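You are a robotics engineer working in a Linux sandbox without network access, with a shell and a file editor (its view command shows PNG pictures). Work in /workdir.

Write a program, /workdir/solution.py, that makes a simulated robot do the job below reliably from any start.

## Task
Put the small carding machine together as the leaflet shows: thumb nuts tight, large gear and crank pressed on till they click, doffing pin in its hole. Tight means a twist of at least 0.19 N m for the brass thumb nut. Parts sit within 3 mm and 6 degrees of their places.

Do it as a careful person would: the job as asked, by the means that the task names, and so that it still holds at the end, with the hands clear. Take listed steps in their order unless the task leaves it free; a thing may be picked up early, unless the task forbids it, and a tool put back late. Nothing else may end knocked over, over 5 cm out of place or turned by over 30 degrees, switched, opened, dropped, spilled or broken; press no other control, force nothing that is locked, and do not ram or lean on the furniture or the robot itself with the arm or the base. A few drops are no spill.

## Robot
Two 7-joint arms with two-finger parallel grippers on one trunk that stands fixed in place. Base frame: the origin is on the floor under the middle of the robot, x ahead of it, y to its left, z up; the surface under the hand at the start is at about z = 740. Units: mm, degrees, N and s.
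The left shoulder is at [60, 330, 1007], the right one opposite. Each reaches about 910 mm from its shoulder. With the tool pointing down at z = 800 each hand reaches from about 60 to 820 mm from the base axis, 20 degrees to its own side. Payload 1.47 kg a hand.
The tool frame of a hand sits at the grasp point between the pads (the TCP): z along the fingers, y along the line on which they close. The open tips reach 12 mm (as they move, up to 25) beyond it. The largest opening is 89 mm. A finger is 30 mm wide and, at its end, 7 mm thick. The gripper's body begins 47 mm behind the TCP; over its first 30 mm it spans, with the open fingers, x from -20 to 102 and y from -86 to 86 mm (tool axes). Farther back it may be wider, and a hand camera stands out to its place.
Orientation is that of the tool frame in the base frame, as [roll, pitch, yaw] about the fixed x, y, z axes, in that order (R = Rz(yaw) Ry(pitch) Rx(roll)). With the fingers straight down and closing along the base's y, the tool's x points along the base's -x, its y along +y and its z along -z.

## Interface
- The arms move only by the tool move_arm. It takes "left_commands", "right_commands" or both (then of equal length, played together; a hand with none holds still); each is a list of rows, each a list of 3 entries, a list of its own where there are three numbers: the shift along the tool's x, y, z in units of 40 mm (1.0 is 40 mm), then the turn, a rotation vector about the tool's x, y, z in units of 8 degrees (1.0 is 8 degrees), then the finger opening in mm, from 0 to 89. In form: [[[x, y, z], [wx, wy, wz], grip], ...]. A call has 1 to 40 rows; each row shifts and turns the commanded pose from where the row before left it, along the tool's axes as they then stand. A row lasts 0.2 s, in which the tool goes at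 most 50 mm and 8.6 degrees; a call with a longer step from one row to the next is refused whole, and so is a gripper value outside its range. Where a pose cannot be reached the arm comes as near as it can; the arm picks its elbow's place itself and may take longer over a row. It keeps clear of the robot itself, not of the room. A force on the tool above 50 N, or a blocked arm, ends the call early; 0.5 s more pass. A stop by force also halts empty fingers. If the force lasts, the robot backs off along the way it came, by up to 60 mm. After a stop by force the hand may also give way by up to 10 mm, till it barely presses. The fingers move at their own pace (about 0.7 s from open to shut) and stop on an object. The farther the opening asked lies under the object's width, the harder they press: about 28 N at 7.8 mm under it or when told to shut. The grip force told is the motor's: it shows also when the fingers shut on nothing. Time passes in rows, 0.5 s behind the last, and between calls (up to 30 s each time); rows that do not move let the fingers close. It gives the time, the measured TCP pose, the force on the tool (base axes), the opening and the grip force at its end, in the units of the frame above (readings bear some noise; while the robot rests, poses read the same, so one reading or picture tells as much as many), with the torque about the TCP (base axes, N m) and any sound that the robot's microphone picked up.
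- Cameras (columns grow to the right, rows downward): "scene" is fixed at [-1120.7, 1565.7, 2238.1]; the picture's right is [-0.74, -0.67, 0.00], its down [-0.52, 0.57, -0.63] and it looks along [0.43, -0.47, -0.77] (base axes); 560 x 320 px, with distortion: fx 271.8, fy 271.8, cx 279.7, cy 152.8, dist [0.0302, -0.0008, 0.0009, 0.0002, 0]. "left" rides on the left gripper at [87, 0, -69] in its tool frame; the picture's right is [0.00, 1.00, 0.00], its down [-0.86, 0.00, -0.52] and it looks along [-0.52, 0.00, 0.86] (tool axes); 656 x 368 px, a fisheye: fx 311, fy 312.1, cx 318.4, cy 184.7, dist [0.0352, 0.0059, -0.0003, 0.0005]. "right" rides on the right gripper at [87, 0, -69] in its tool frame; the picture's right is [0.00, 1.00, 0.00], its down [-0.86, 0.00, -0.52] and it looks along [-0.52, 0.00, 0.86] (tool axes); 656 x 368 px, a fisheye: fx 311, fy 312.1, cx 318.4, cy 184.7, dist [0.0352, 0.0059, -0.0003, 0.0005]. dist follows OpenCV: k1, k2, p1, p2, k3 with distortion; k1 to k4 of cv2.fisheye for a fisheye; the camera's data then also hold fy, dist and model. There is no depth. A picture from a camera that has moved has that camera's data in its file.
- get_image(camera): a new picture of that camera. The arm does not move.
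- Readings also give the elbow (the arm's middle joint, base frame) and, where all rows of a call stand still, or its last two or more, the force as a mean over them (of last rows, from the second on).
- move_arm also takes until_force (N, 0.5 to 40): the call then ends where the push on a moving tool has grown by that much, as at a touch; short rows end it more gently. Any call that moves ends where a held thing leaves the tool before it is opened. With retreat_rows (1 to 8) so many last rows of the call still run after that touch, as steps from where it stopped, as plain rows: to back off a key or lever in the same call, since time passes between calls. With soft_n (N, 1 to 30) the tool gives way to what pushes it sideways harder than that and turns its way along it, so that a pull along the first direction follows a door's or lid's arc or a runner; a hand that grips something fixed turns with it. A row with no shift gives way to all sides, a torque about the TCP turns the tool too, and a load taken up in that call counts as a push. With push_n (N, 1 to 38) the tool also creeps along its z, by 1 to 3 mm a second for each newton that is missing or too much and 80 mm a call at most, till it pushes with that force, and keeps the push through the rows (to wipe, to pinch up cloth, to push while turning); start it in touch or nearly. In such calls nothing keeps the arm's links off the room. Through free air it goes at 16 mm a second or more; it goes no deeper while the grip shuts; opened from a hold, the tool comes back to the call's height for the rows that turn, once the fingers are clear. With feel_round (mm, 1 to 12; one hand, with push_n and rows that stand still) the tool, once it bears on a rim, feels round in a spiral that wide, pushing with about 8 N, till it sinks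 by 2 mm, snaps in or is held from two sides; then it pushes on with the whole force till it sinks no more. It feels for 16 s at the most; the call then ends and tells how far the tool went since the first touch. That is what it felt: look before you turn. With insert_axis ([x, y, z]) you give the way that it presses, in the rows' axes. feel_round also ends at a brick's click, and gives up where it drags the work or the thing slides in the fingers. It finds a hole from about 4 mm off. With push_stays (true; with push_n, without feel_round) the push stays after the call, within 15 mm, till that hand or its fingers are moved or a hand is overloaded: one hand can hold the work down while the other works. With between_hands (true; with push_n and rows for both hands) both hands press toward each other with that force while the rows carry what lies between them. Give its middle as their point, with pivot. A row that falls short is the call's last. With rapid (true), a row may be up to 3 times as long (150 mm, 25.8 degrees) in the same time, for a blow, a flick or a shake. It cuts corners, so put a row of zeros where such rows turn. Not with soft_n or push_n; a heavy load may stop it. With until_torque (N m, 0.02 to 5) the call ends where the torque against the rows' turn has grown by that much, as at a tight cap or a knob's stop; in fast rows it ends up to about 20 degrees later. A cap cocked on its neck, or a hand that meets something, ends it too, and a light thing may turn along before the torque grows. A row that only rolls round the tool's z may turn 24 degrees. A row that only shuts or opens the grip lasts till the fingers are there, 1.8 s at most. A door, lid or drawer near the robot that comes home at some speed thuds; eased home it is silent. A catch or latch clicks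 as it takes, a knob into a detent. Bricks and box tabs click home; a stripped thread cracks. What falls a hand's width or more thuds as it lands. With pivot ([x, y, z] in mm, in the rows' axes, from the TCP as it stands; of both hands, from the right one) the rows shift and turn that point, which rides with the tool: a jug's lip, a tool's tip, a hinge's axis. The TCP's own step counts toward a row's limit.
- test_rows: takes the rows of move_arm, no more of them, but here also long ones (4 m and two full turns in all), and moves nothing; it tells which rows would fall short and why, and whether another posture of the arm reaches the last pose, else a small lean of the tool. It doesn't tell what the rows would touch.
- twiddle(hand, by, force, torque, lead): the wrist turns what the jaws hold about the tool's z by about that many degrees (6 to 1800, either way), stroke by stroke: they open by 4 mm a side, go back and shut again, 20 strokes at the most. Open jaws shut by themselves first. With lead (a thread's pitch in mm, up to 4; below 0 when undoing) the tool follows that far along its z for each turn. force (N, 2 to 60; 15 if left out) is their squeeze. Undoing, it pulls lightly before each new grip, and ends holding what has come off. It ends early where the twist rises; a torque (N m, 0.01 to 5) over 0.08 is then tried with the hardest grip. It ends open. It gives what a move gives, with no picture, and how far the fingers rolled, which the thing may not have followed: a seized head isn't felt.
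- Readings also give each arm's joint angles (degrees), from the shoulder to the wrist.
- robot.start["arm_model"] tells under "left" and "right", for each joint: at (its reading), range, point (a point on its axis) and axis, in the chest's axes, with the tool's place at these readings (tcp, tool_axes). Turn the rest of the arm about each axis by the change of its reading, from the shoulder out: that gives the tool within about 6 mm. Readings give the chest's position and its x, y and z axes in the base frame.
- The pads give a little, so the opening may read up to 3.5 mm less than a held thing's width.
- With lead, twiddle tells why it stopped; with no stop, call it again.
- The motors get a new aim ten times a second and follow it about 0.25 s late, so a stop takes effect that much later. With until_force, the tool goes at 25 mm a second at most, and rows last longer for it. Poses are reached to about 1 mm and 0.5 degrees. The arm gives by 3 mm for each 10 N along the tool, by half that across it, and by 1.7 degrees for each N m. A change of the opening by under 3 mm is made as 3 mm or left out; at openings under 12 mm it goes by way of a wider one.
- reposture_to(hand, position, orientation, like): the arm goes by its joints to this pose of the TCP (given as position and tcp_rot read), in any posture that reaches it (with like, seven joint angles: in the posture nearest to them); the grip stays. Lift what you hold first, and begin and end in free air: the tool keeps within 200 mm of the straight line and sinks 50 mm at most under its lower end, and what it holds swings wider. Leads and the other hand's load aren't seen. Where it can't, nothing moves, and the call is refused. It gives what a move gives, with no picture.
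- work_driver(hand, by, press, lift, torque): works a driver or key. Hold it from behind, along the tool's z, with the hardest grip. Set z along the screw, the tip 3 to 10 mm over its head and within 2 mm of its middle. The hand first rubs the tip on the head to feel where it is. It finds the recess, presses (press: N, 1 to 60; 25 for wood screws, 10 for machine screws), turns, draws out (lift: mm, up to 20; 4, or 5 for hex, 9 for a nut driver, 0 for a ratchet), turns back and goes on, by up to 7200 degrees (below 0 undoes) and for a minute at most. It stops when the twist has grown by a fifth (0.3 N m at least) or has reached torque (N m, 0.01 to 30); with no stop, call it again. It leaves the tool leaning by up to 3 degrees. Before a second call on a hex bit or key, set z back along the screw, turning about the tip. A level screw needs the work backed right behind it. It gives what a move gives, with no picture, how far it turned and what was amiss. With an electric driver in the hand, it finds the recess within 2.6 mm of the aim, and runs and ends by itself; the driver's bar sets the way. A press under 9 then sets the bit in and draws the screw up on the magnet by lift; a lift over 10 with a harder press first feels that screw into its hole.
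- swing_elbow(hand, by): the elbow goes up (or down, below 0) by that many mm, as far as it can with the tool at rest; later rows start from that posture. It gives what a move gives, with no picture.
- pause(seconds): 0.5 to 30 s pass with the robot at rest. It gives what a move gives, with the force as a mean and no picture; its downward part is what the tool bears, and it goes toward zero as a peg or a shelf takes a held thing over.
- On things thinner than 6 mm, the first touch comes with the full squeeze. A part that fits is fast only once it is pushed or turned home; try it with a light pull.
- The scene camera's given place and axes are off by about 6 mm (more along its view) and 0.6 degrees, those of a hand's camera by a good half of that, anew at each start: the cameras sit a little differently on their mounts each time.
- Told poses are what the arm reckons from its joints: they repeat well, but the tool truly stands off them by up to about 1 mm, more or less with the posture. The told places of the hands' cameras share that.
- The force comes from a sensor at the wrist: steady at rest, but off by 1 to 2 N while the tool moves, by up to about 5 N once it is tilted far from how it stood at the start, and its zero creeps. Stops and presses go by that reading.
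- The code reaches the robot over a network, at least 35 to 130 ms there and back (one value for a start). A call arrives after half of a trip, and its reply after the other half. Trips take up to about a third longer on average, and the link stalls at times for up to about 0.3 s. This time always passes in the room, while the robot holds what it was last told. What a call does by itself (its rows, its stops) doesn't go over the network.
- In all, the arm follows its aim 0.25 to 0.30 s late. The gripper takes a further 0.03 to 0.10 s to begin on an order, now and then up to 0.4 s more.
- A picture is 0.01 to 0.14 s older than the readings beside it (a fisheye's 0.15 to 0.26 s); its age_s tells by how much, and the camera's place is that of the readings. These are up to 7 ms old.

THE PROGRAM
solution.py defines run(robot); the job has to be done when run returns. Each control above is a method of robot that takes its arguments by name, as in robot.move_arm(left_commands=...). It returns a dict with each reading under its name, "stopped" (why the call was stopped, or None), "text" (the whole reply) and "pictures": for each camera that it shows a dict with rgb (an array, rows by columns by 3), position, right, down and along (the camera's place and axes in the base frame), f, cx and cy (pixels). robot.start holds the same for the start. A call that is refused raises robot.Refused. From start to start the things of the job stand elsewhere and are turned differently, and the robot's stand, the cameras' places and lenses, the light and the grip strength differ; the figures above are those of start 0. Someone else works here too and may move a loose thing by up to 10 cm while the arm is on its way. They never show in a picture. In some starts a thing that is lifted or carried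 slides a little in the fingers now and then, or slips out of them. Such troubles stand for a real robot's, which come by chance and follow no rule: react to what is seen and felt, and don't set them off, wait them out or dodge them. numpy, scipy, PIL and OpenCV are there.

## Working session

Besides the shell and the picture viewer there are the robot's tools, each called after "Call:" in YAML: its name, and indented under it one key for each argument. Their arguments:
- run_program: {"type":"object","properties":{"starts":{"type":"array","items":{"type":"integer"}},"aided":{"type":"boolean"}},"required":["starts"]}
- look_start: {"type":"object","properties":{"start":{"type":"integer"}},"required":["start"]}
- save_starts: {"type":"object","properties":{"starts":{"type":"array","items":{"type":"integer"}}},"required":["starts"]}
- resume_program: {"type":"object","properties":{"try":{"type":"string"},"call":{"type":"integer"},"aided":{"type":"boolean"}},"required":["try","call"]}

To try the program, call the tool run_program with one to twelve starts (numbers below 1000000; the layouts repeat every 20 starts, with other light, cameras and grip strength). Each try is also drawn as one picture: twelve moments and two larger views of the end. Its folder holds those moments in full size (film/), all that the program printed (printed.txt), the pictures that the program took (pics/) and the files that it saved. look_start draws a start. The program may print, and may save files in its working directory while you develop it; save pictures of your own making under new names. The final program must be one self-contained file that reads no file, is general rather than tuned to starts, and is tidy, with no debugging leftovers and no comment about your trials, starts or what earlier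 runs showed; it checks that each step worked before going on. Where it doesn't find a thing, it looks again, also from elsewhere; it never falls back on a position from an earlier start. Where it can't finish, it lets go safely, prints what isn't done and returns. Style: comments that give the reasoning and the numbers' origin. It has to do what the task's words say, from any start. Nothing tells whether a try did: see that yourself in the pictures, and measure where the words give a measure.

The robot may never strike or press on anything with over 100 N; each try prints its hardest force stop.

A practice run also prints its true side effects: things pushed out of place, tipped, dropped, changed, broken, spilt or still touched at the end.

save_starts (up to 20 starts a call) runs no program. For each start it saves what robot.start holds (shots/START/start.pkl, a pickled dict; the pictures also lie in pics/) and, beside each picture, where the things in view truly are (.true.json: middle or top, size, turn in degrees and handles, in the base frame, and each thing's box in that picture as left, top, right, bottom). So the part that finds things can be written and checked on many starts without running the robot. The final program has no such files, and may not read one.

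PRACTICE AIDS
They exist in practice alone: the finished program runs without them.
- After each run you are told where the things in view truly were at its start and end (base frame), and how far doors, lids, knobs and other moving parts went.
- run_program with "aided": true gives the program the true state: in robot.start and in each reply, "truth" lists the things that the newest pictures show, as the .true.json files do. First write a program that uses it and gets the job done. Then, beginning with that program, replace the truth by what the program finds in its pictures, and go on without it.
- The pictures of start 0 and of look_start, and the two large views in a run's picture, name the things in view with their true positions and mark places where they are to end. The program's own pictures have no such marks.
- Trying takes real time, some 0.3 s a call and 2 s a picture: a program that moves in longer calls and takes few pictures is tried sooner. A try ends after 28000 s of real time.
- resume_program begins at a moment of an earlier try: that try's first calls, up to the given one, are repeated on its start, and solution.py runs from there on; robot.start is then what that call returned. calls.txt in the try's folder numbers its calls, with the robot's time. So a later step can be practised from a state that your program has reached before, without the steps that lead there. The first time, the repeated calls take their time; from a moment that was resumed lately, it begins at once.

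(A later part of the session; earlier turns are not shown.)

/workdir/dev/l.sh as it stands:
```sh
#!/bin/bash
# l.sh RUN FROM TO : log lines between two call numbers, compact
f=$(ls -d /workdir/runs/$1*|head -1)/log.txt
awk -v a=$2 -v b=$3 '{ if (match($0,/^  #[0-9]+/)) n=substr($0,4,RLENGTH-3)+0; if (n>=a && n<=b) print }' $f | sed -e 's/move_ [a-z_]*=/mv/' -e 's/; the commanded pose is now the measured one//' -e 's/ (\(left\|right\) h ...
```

```bash
cd /workdir; W=250 dev/l.sh 021_start80 148 160; echo; W=250 dev/l.sh 021_start80 264 282 1 | grep -v image; echo;  W=220 dev/l.sh 021_start80 520 545
```

```text
  #148 t288 l mv10 [470.5,2.7,913.6] [180,0.1,-73.4] F [0,0.1,0.4] w 30.4 0.1 q [8,16,33,109,-10,58,-28]
  #149 t288 l swing by=150 [470.4,2.6,913.7] [180,0,-73.4] F [-0.2,0,0.4] w 30.4 0 q [8,16,33,109,-10,58,-28] left hand out of reach,approached as far as the arm can: row 1
confirm block [0.1,-0.1,-0.4,0.1,0,0.4] w 0.55
confirm block [0.2,0.1,-1.5,0.6,0.3,0.3] w 0.58
== STEP 4 block call 150 real 339 cpu 33
  #151 t291 l mv8 [415.9,260.9,844.6] [-179.9,0.1,-46.1] F [-0.1,-0.2,0.3] w 30.4 0 q [-8,-9,19,149,4,40,-38]
  #153 t294 l mv10 [416.4,260.4,844.7] [-179.9,0.2,23.8] F [-0.1,0.1,0.3] w 30.4 0.1 q [-18,-10,30,148,7,40,29]
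refit block True <[415.6,260.6,744.9] hx91.1 z[-0,-0,1]> by [-0.7,0.1,0,-0.4,1.4,0.6] w 0.5 [0.43,0.52]
  #155 t298 l mv16 [416,261,824.8] [-179.9,-0.1,-88.9] F [-0.1,0.1,0.5] w 36.3 0 q [-7,-6,18,150,3,36,-80]
refit block False <[415.6,260.6,744.9] hx91.1 z[-0,-0,1]> by [0,0,0,0,0,0] w 0.5 [0.43,0.52,0.04]
!! Trying again,as the block is not where it was.
  #157 t301 l mv9 [488.7,62.9,951.1] [-179.9,0.2,-116.9] F [0,0.3,0.4] w 36.3 0.1 q [6,8,28,111,-5,62,-82]
  #159 t306 l mv23 [489,63.2,949] [179.8,0.1,52.9] F [-0.2,0,0.2] w 36.3 0.1 q [16,8,16,111,-2,61,86]
frame left True <[489.2,63.3,740] hx-0.1 z[0,-0,1]> by [-0,-0,-0,0,0,-0] w 0.63

  #264 t491 r mv4 [532.4,-34,863.5] [114,-7.1,105.4] F [0.3,-1.7,-4.7] M [-0.45,-0.13,-0.15] w 8.2 27.9 q [12,14,24,136,-151,39,76] ely -284
     rel [-1.7,-0.8,38.3,0.1,-0.1,0.1]
  #265 t492 r mv21 until_f=8 [532,-34.9,860.5] [113.9,-7.7,105.3] F [-0.7,-2.2,-3] M [-0.28,-0.14,-0.09] w 7.4 27.6 q [12,14,24,136,-152,40,78] ely -284 STOP 5: touch
     rel [-1.9,-1.7,36.3,0.7,-0,0]
  #266 t494 r mv4 [532.4,-33.9,863.1] [114.1,-6.7,105.4] F [-0.8,-3.7,-3.1] M [-0.34,-0.13,-0.03] w 7.4 27.9 q [12,14,24,136,-151,39,76] ely -284
     rel [-1.7,-0.8,37.2,-0.3,-0.1,0.1]
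  #267 t495 r mv21 until_f=8 [532.4,-34.3,861.3] [113.9,-7.2,105.2] F [-1,-4,-2.2] M [-0.21,-0.16,-0.06] w 7.4 27.6 q [12,14,24,136,-151,40,77] ely -284 STOP 6: touch
     rel [-1.3,-1.2,36.3,0.2,-0.2,-0.1]
  #268 t497 r mv4 [532.8,-33.8,863.4] [114.5,-6.6,105.2] F [-0.4,-2,-3.5] M [-0.34,-0.09,-0.06] w 7.4 27.8 q [12,14,24,136,-150,39,75] ely -284
     rel [-1.1,-0.8,37.1,-0.5,0.3,-0]
  #269 t498 r mv21 until_f=8 [533.4,-34.2,861.9] [114.2,-7.1,105.2] F [-0.7,-2.3,-1.8] M [-0.27,-0.1,-0.16] w 7.4 27.5 q [12,14,24,136,-151,39,76] ely -284 STOP 5: touch
     rel [-0.4,-1.1,36.6,0,0.1,-0]
  #270 t500 r mv4 [534.3,-33.6,863.8] [114.4,-6.5,105.2] F [0.4,1.2,-5] M [-0.4,-0.11,-0.12] w 7.4 27.9 q [12,14,24,136,-150,39,75] ely -284
     rel [0.4,-0.6,37.4,-0.6,0.1,-0]
  #271 t501 r mv22 until_f=8 [534.2,-34.3,861.6] [113.7,-7.1,105.2] F [0.5,1.5,-3.2] M [-0.17,-0.16,-0.2] w 7.4 28 q [12,15,24,136,-151,40,76] ely -284 STOP 6: touch
     rel [0.5,-1.2,36.6,0.2,-0.4,-0.1]
  #272 t503 r mv4 [536,-34.1,863.9] [114.4,-6.7,105.4] F [0.1,1.1,-4.7] M [-0.37,-0.11,-0.11] w 7.4 28.4 q [12,14,24,135,-151,38,75] ely -285
     rel [1.8,-1,37.8,-0.4,0.2,0.2]
  #273 t504 r mv22 until_f=8 [534.8,-34.4,861.3] [114,-7.4,105.2] F [0.4,0.8,-2.8] M [-0.11,-0.13,-0.15] w 7.4 27.4 q [12,15,24,136,-152,40,77] ely -284 STOP 5: touch
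     rel [1,-1.3,36.6,0.4,-0,-0.1]
  #274 t507 r mv10 [535.7,-33.5,910.2] [114.7,-6.8,105.2] F [0.1,1.2,-4.9] M [-0.4,-0.1,-0.12] w 7.4 27.9 q [11,7,24,134,-146,31,72] ely -293
!! Trying again,as the drum has shifted in the fingers.
  #276 t509 r mv9 until_f=15 [535.9,-33,950] [114.7,-6.8,105.2] F [0.2,1.6,-4.9] M [-0.43,-0.1,-0.18] w 7.4 27.8 q [10,2,23,133,-142,24,68] ely -299
  #277 t525 r mv20 until_f=8 [474.5,-403,950.7] [114.2,-7.1,25.8] F [-1.7,-0.1,-4.6] M [-0.18,0.23,0.21] w 7.4 27.8 q [0,-12,16,150,-81,61,51] ely -315
  #278 t532 r mv32 until_f=8 [475.3,-404.1,803.9] [113.5,-7.3,25.2] F [-1,-0.6,-4.2] M [-0.25,0.16,0.11] w 7.4 27.9 q [1,18,16,146,-96,69,79] ely -314 STOP 32: touch
  #279 t534 r mv2 [475.5,-405,803.7] [113.3,-7.3,25.2] F [-1.4,-0.1,1.4] M [-0.19,-0.15,0.21] w 13.7 1.4 q [1,18,16,146,-96,69,79] ely -314
  #280 t536 r mv5 [455.1,-369,820.5] [113.4,-7.3,25.3] F [-1.3,-0.1,-1.1] M [-0.17,-0.16,0.16] w 13.3 0 q [4,14,20,148,-88,71,77] ely -303
  #281 t539 r mv13 [490.5,62.8,952.6] [-179.9,0.1,-42.6] F [-0.5,0,0] M [-0.01,-0.06,0] w 13.3 0.2 q [15,26,34,90,-15,69,95] ely -258
  #282 t540 r mv2 [489.7,63,949] [-179.9,0.1,-42.6] F [-1,0.4,0.1] M [-0.07,-0.14,0] w 13.3 0 q [15,26,34,90,-15,68,95] ely -258

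  #520 t1563 r mv19 [471.7,-90.6,818.3] [-92.7,-14.8,10.1] F [1.8,2.9,-0.4] w 25.7 27.2 q [18,43,-20,118,88,103,-86]
hold large gear [0.32,0.07,-0.36] [0.05,0,-0.01] agree [0.49,0.6] frame 0.55
  #522 t1564 r mv5 [472,-72.1,819.4] [-92.7,-14.8,10.1] F [1.9,2.8,-0.2] w 25.7 27.9 q [19,43,-19,118,90,101,-85]
     rel [0.6,-24.2,0.6,0,-0,0]
  #523 t1566 r mv14 until_f=4 [471.8,-67.1,818.7] [-92.7,-14.8,10.1] F [1.9,2.2,0.2] w 25.7 28.2 q [21,43,-20,118,91,102,-85] STOP 5: touch
     rel [0.3,-19.2,-0.1,0,-0,0]
  #524 t1570 r mv3 push_n=20 feel_ro=3 [474,-49.4,818.6] [-92.6,-14.4,9.9] F [1.7,0.8,1.4] w 25.4 28.3 q [22,43,-18,118,92,100,-84] the right tool went since the first touch: [2.1,17.7,-0.3] STOP 3: it sank and bears aga
     rel [2.6,-1.5,-0.2,0,0.4,-0.1]
  #525 t1571 r mv2 [474.5,-48.9,819] [-92.6,-14.4,9.9] F [1.8,2.8,1.2] w 31.6 0.1 q [22,43,-18,118,92,100,-84]
  #526 t1573 r mv5 [481.1,-92.8,820.6] [-92.6,-14.4,9.9] F [1.6,2.9,1.5] w 31.6 0.1 q [17,44,-20,116,88,103,-84]
  #527 t1574 r mv2 [481.1,-92.8,820.6] [-92.6,-14.4,9.9] F [1.6,2.9,1.4] w 0 22.5 q [17,44,-20,116,88,103,-84]
  #528 t1576 r mv6 [458.9,-75.9,815.6] [-92.6,-14.4,9.9] F [1.6,3.1,1.2] w 0 22.8 q [19,42,-19,121,89,101,-86]
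  #529 t1578 r mv10 until_f=4 [459.2,-67.5,815.2] [-92.5,-14.4,9.9] F [1.7,1.8,1.6] w 0 22.7 q [21,42,-20,120,90,101,-86] STOP 7: touch
  #530 t1580 r mv8 push_n=38 [461.5,-57.8,814.9] [-92.4,-15,7.7] F [-1.3,-36.1,12.3] w 0 22 q [21,42,-18,122,93,99,-87] heard: snap
  #531 t1582 r mv5 [454.8,-77,813.8] [-92.6,-14.4,9.9] F [1.7,2.8,1.1] w 0 22.7 q [19,42,-19,121,89,101,-87]
!! Trying again,as the right arm did not get through: out of reach.
  #532 t1584 l mv2 [470.3,156.3,828.6] [-180,0.2,-89.3] F [0.8,-1,0.2] w 56.2 0.1 q [41,8,-18,133,4,40,-69]
  #533 t1585 l mv10 until_f=10 [469.3,156.1,829.9] [179.6,0.1,-89.4] F [0.6,-0.7,0.1] w 56.2 0 q [41,8,-18,132,4,40,-69] STOP 3: touch
  #534 t1586 r mv2 [454.7,-76.9,813.7] [-92.6,-14.4,9.9] F [1.9,2.9,1] w 12.1 0.1 q [19,42,-19,121,89,101,-87]
  #535 t1588 r mv11 until_f=10 [462,-121.4,815.6] [-92.6,-14.4,9.9] F [1.9,2.9,1.2] w 12.1 0.1 q [15,43,-21,119,84,104,-87]
  #536 t1592 l mv16 [299.1,380.9,1249.4] [179.8,0.1,-0.2] F [0.7,-0.9,0.3] w 56.2 0 q [15,-34,-13,97,-8,116,0]
  #537 t1598 r mv23 [488.5,63.7,950.8] [-179.8,0,-42.6] F [-0.5,-0.4,1.1] w 12.1 0 q [71,26,-35,90,16,69,75]
  #538 t1599 r swing by=150 [488.4,62.7,949.9] [-179.9,0.1,-42.6] F [-0.6,-0.2,1.1] w 12.1 0.1 q [59,23,-20,91,8,67,80] right hand out of reach,approached as far as the arm can: row 1
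  #540 t1604 r mv23 [488.1,63,949.7] [-179.9,0.2,127.6] F [-0.6,-0.1,0.5] w 12.1 0.1 q [37,22,7,90,-3,67,-83]
frame right True <[490.6,70.1,740] hx0.5 z[-0,-0,1]> by [2.2,7.1,0,0,-0,0.8] w 0.6
  #542 t1607 r mv8 [469.6,-26.1,974.6] [-179.9,-0.1,71.6] F [-0.6,-0.6,1.1] w 12.1 0 q [36,7,0,107,0,66,-35]
  #544 t1610 r mv10 [469.3,-25.6,974.5] [-180,-0.1,1.6] F [-0.7,-0.3,0.7] w 12.1 0 q [39,7,-2,107,0,66,35]
refit large gear True <[472.3,-4.4,819.5] hx0.2 z[0.003,-1,-0]> by [3.3,7.5,1.5,-0,0,0.4] w 0.57 [0.54,0.54]
!! Trying again,as no way was found to grip the large gear.
```

```bash
cd /workdir && wc -l src/* && ls; ls tries 2>/dev/null | tail -20
```

```text
  115 src/10_geometry.py
  179 src/20_shapes.py
   38 src/25_parts.py
   78 src/27_kinds.py
  249 src/30_pictures.py
  118 src/35_search.py
   38 src/40_room.py
   87 src/45_grasps.py
  155 src/50_arm.py
  312 src/60_bench.py
  156 src/65_looking.py
  334 src/70_job.py
 1859 total
dev
pics
runs
shots
solution.py
src
src_020
start0
tmp
```

```bash
cd /workdir && cat src/70*
```

```text
# ----------------------------------------------------------------------------
# The job.
# ----------------------------------------------------------------------------

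ATTEMPTS = 10  # for each step, counting the moves that only lay a part anew
REPEATS = 3  # of one and the same trouble
SEATED = 2.0  # mm short of its seat at which a part counts as home; the task allows 3
TIGHT = 0.25  # N m: a third over what the task asks, and within what the fingers' friction gives
# Offsets along the frame's x and y at which a part that meets an edge is tried again.
HOPS = [(r * np.cos(a), r * np.sin(a)) for r, n in ((1.1, 6), (2.1, 10)) for a in np.arange(n) * 2 * np.pi / n]


class Assembler(Inspector):
    def close_on(self, arm, thing, grasp):
        """From the standoff, go gently to a grasp and close the fingers on the thing."""
        T = thing.T @ grasp.T
        self.failed.append((arm, T))
        arm.go(T @ shift(0, 0, -22), step=12)
        if arm.creep(T, 5, 4) and gap(arm.T, T)[0] > 2:
            raise Trouble(f"the fingers met something on their way to the {thing.kind.name}")
        # The pads centre the thing between them; along them, it stays where it lay.
        x, _, z = (inverse(arm.T) @ T)[:3, 3]
        arm.jaws(0)
        if not -3.5 < arm.width - grasp.width < 3 or arm.width < 1:
            raise Trouble(f"the fingers did not close on the {thing.kind.name}")
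        self.failed.pop()
        arm.held, arm.grasp, arm.hold, arm.origin = thing, grasp, shift(x, 0, z) @ inverse(grasp.T), thing.T
        arm.way_out = Z

    def let_go(self, arm):
        arm.held = None
        arm.jaws(release_width(arm.grasp))
        arm.go(arm.T @ shift(0, 0, -STANDOFF), step=12)

    def together(self, paths, **options):
        """Move hands at once, each through its poses; gives the reason if they were stopped."""
        rows = {f"{arm.side}_commands": arm.rows_through(poses) for arm, poses in paths.items()}
        reply = self.robot.move_arm(**rows, **options)
        for arm in paths:
            arm.read(reply)
        return reply["stopped"]

    def carry_frame(self, places, force):
        """Both hands make the frame's own moves from wherever they are, so they don't work against each other."""
        for first in range(0, len(places) - 1, 40):
            start, *rest = places[first:first + 41]
            stopped = self.together({arm: [F @ inverse(start) @ arm.T for F in rest] for arm in self.arms}, until_force=force)
            if stopped:
                raise Trouble(f"the frame did not get through: {stopped}")

    def lower_frame(self):
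        flat = standing(*self.frame.T[:2, 3], TABLE, heading(self.frame.T[:3, 0]))
        drops = {arm: (arm.T - flat @ inverse(arm.hold))[2, 3] + 1.5 for arm in self.arms if arm.held}
        self.together({arm: [moved(arm.T, -Z * drop * k / 10) for k in range(1, 11)] for arm, drop in drops.items()},
                      until_force=18)
        for arm in drops:
            self.let_go(arm)
        self.move_frame(flat)

    def place_frame(self):
        """Bring the frame to where it is built on. It weighs 18 N, which is more than one hand may carry."""
        def stands_at(goal):
            return np.less(gap(goal, self.frame.T), (15, 6)).all() and self.frame.T[2, 3] < TABLE + 1.5

        self.sight_frame(self.frame_known_to or self.arms[0])
        goal = self.frame_place()
        if stands_at(goal):
            return True
        path, pair = self.plan_carry(goal)
        for arm in self.arms:
            self.park(arm)
        for arm, grasp in zip(self.arms, pair):
            arm.grip = grasp.width + FRAME_SPARE
            self.visit(arm, self.frame.T @ grasp.T @ shift(0, 0, -60))
            self.check_frame(arm.look())
        self.frame_known_to, start = None, self.frame.T
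        for arm, grasp in zip(self.arms, pair):
            self.close_on(arm, self.frame, grasp)
        self.carry_frame([between(start, path[0], k / 8) for k in range(9)], 25)
        self.carry_frame(path, 18)
        self.lower_frame()
        self.sight_frame(self.arms[0])
        return stands_at(goal)

    def check_frame(self, picture):
        if agreement(FRAME, self.frame.T, [picture], self.others(self.frame)) < 0.25:
            self.frame_known_to = None
            raise Trouble("the frame is not where it was")

    def choose(self, seat):
        """The loose part that is easiest to bring to this seat, and the arm for it."""
        if not self.loose(seat.name):
            self.survey_again()
        if not self.loose(seat.name):
            raise Trouble(f"no {seat.name} was found")
        plans = {thing: self.plan_direct(thing, seat) for thing in self.loose(seat.name)}
        thing = min(plans, key=lambda thing: plans[thing][1] - 5 * thing.worth)
        move, cost = plans[thing]
        return thing, move.arm if cost < REGRASP_COST + 3 else self.arms[int(thing.middle[1] < 0)]

    def fetch(self, seat):
        """Pick up a part for this seat; gives the move that it is held for."""
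        thing, arm = self.choose(seat)
        for _ in range(3):
            self.sight_frame(arm)
            pictures = self.examine(arm, thing)
            if not pictures:
                self.things.remove(thing)
                raise Trouble(f"the {seat.name} is gone")
            move, _ = self.plan_next(thing, seat)
            if move is None:
                raise Trouble(f"no way was found to grip the {seat.name}")
            if move.arm is arm:
                break
            arm = move.arm
        else:
            self.sight_frame(arm)
            pictures = []
        before = thing.T
        arm.grip = move.opening
        self.visit(arm, thing.T @ move.grasp.T @ shift(0, 0, -STANDOFF))
        picture = arm.look()
        if (not self.refit(thing, pictures + [picture]) or thing.kind.deviation(thing.T, before)[0] > 4
                or worth(thing.kind, thing.T, [picture], self.others(thing)) < 0.5 * thing.kind.sure):
            raise Trouble(f"the {seat.name} is not where it was")
        unladen = arm.force[2]
        self.close_on(arm, thing, move.grasp)
        arm.go(moved(arm.T, 35 * Z), step=8)
        arm.load = np.clip(unladen - arm.force[2], 0, 5)
        return move

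    def check_hold(self, arm):
        """Look how the part sits in the fingers; gives the picture. It can slide along the pads and turn
        about the closing line, but such a fit has to be clearly better than one near the expected pose."""
        thing, picture = arm.held, arm.look()
        pivot = arm.T @ shift(0, 0, finger_tip(arm.width) - 5)
        fits = [fit(thing.shape, thing.T, [picture], np.array(slack), pivot, searches=searches)
                for slack, searches in (((0.6, 0.2, 0.4, 0.2, 0.5, 0.2), 0), ((3, 0.3, 3, 0.5, 5, 0.5), 1))]
        near, far = (agreement(thing.shape, T, [picture]) for T in fits)
        if max(near, far) < 0.27:
            raise Trouble(f"the {thing.kind.name} has shifted in the fingers")
        thing.T = fits[int(far > near + 0.06)]
        arm.hold = inverse(arm.T) @ thing.T
        picture.blinds.append(Thing(thing.shape, thing.T))
        return picture

    def lay_down(self, arm, goal):
        self.visit(arm, moved(goal, 35 * Z) @ inverse(arm.hold))
        arm.creep(moved(goal, -4 * Z) @ inverse(arm.hold), 3 + arm.load)
        self.let_go(arm)

    def put_back(self, arm):
        """The part may have swung round in the fingers, so all the way is gone by feel."""
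        arm.creep(moved(arm.T, 40 * arm.way_out), 15, 5)
        arm.way_out, goal = Z, arm.origin @ inverse(arm.hold)
        above = moved(goal, Z * max(35, (arm.T - goal)[2, 3]))
        if arm.play(arm.rows(self.route(arm, above), 20, 5), until_force=8):
            raise Trouble(f"the {arm.held.kind.name} met something on its way back")
        arm.creep(moved(goal, -10 * Z), 4 + arm.load, 5)
        self.let_go(arm)

    def brace(self, seat):
        """Set the left fingers against the far wall, in line with the push."""
        left = self.arms[0]
        left.grip = 50
        options = [self.frame.T @ down(seat.T[0, 3], 99, 88.5, yaw) for yaw in (90, -90)]
        T, _ = cheapest([(self.strain(left, T), T) for T in options],
                        lambda T: tightness(self.hand_room(left, T, left.grip, self.things)))
        if T is None:
            raise Trouble("there is no room to hold the frame")
        self.visit(left, T)
        if not left.creep(moved(T, -20 * self.frame.T[:3, 1]), 3, 1.5):
            raise Trouble("the frame is not where it was")

    def insert(self, seat, move):
        """Bring the held part to its seat, as far as it is to be brought in the fingers."""
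        arm = move.arm
        local, lead = inverse(self.frame.T) @ move.goal, seat.lead - seat.stop
        way = self.frame.T[:3, :3] @ seat.way

        def tool(out, x=0, y=0):
            return moved(self.frame.T @ shift(x, y) @ local, way * out) @ inverse(arm.hold)

        def short():
            return (arm.T - tool(0))[:3, 3] @ way

        def press(*hop):
            arm.creep(tool(-1.5, *hop), 4 + arm.load * way[2], 2)

        self.visit(arm, tool(lead + HOVER))
        arm.way_out = way
        for _ in range(2):
            self.check_frame(self.check_hold(arm))
            if self.strain(arm, tool(0)) == NEVER or self.hand_room(
                    arm, tool(0), release_width(arm.grasp), self.others(arm.held)) < -1:
                raise Trouble(f"the {seat.name} has shifted in the fingers")
            arm.go(tool(lead + 6), step=6)
            press()
            if seat.push and (SEATED < short() < lead + 4 or seat.name in CLICKING):
                arm.play(arm.still(3), push_n=seat.push, feel_round=3, insert_axis=(-way @ arm.T[:3, :3]).tolist())
            for hop in HOPS if not seat.push else ():
                if SEATED < short() < lead + 4:
                    arm.go(tool(short() + 3, *hop), step=1.5)
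                    press(*hop)
            arm.check_grip()
            if short() <= SEATED:
                return
            arm.go(moved(arm.T, way * (lead + HOVER - short())), step=6)
        raise Trouble(f"the {seat.name} did not go in")

    def tighten(self, arm):
        """The thread's pitch is 1 mm, and a nut takes some six turns."""
        arm.held = None
        for _ in range(6):
            stopped = arm.read(arm.robot.twiddle(hand=arm.side, by=1800, lead=1.0, torque=TIGHT))
            arm.grip = arm.width
            if stopped:
                break
        arm.go(arm.T @ shift(0, 0, -STANDOFF), step=12)
        if "torque asked" not in (stopped or ""):
            raise Trouble(f"the nut did not get tight: {stopped}")

    def press_home(self, arm, thing):
        """The pads' friction may not carry the whole push, so press on the hub's end with the shut fingers."""
        axis, face = thing.T[:3, 2], apply(thing.T, (0, 0, 27.7 if thing.kind.name == "large gear" else 15.8))
        arm.jaws(0)
        edge = apply(arm.T, (15 * np.sign(-axis @ arm.T[:3, 0]), 0, finger_tip(0)))
        T = moved(arm.T, face - edge)
        arm.go(moved(T, 10 * axis), step=6)
        arm.creep(moved(T, -8 * axis), 4, 2)
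        arm.play(arm.still(8), push_n=38)
        snapped = "snap" in arm.reply["text"]
        arm.go(moved(arm.T, 45 * axis), step=12)
        return snapped

    def confirm(self, arm, thing, seat, expected):
        """Look whether the part sits in its seat; if not, it is a loose thing again."""
        kind = thing.kind
        thing.T = expected
        pictures = self.views(arm, thing.middle, CLOSE_HEIGHT + 0.5 * kind.shape.radius + 20, (-35, 35))
        others = self.others(thing)
        near = fit(kind.shape, expected, pictures, np.array([0.7, 0.7, 0.5, 0.5, 0.5, 0.5]), others=others, searches=0)
        far = settle(kind, expected, pictures, others)
        worths = [worth(kind, T, pictures, others) for T in (near, far)]
        if worths[1] > worths[0] + 0.08 and np.greater(kind.deviation(far, expected), (3, 6)).any() or max(worths) < 0.15:
            thing.T = far
            raise Trouble(f"the {seat.name} does not sit right")
        thing.seat = inverse(self.frame.T) @ expected

    def build(self, seat):
        """One try at a step; tells whether it is done."""
        move = self.fetch(seat)
        arm, thing = move.arm, move.arm.held
        if not move.final:
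            self.lay_down(arm, move.goal)
            return False
        local = pose(-seat.way * seat.stop) @ inverse(self.frame.T) @ move.goal
        if seat.way[1]:
            self.brace(seat)
        self.insert(seat, move)
        snapped = "snap" in arm.reply["text"]
        if seat.name == "nut":
            self.tighten(arm)
        else:
            self.let_go(arm)
        if seat.way[1]:
            thing.T = self.frame.T @ local
            if seat.name in CLICKING and not snapped and not self.press_home(arm, thing):
                raise Trouble(f"the {seat.name} did not click")
            self.unbrace()
            thing.seat, self.frame_known_to = local, None
            self.sight_frame(arm)
            thing.seat = None
        self.confirm(arm, thing, seat, self.frame.T @ local)
        return True

    def unbrace(self):
        left = self.arms[0]
        left.go(moved(left.T, 14 * self.frame.T[:3, 1]), step=5)
        self.park(left)

    def recover(self):
        """Put back what the hands still hold, draw them clear, and look for what has slipped out."""
        self.frame_known_to, slipped = None, []
        for arm in self.arms:
            if arm.held and arm.empty:
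                slipped += [(arm, arm.held)] * (arm.held is not self.frame)
                arm.held = None
        if any(arm.held is self.frame for arm in self.arms):
            self.lower_frame()
        for arm in self.arms:
            if arm.held:
                self.put_back(arm)
            elif self.travel_room(arm, arm.T) < TRAVEL_ROOM:
                arm.jaws(max(arm.grip, arm.width + 6, 12))
                arm.creep(arm.T @ shift(0, 0, -STANDOFF), 10, 5)
        for arm, thing in slipped:
            thing.T = standing(*thing.middle[:2], TABLE) @ thing.kind.rests[0]
            self.engage(arm)
            if not self.look_round(arm, thing):
                self.things.remove(thing)

    def attempt(self, step):
        """Try a step till it is done."""
        troubles, troubled = collections.Counter(), False
        for _ in range(ATTEMPTS):
            try:
                if troubled:
                    self.recover()
                troubled = False
                if step():
                    return
            except (Trouble, self.robot.Refused) as trouble:
                troubles[str(trouble)] += 1
                if troubles[str(trouble)] == REPEATS:
                    raise
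                print(f"Trying again, as {trouble}.")
                troubled = True
        raise Trouble("it was tried too often")


def run(robot):
    job = Assembler(robot)
    steps = [("frame", job.place_frame)] + [(seat.name, functools.partial(job.build, seat)) for seat in SEATS]
    try:
        job.survey()
        while steps:
            job.attempt(steps[0][1])
            steps.pop(0)
        print("The carding machine is put together.")
    except (Trouble, robot.Refused) as trouble:
        print(f"Stopped, as {trouble}. Not done: {', '.join(name for name, _ in steps)}.")
    for arm in job.arms:
        job.park(arm)
```

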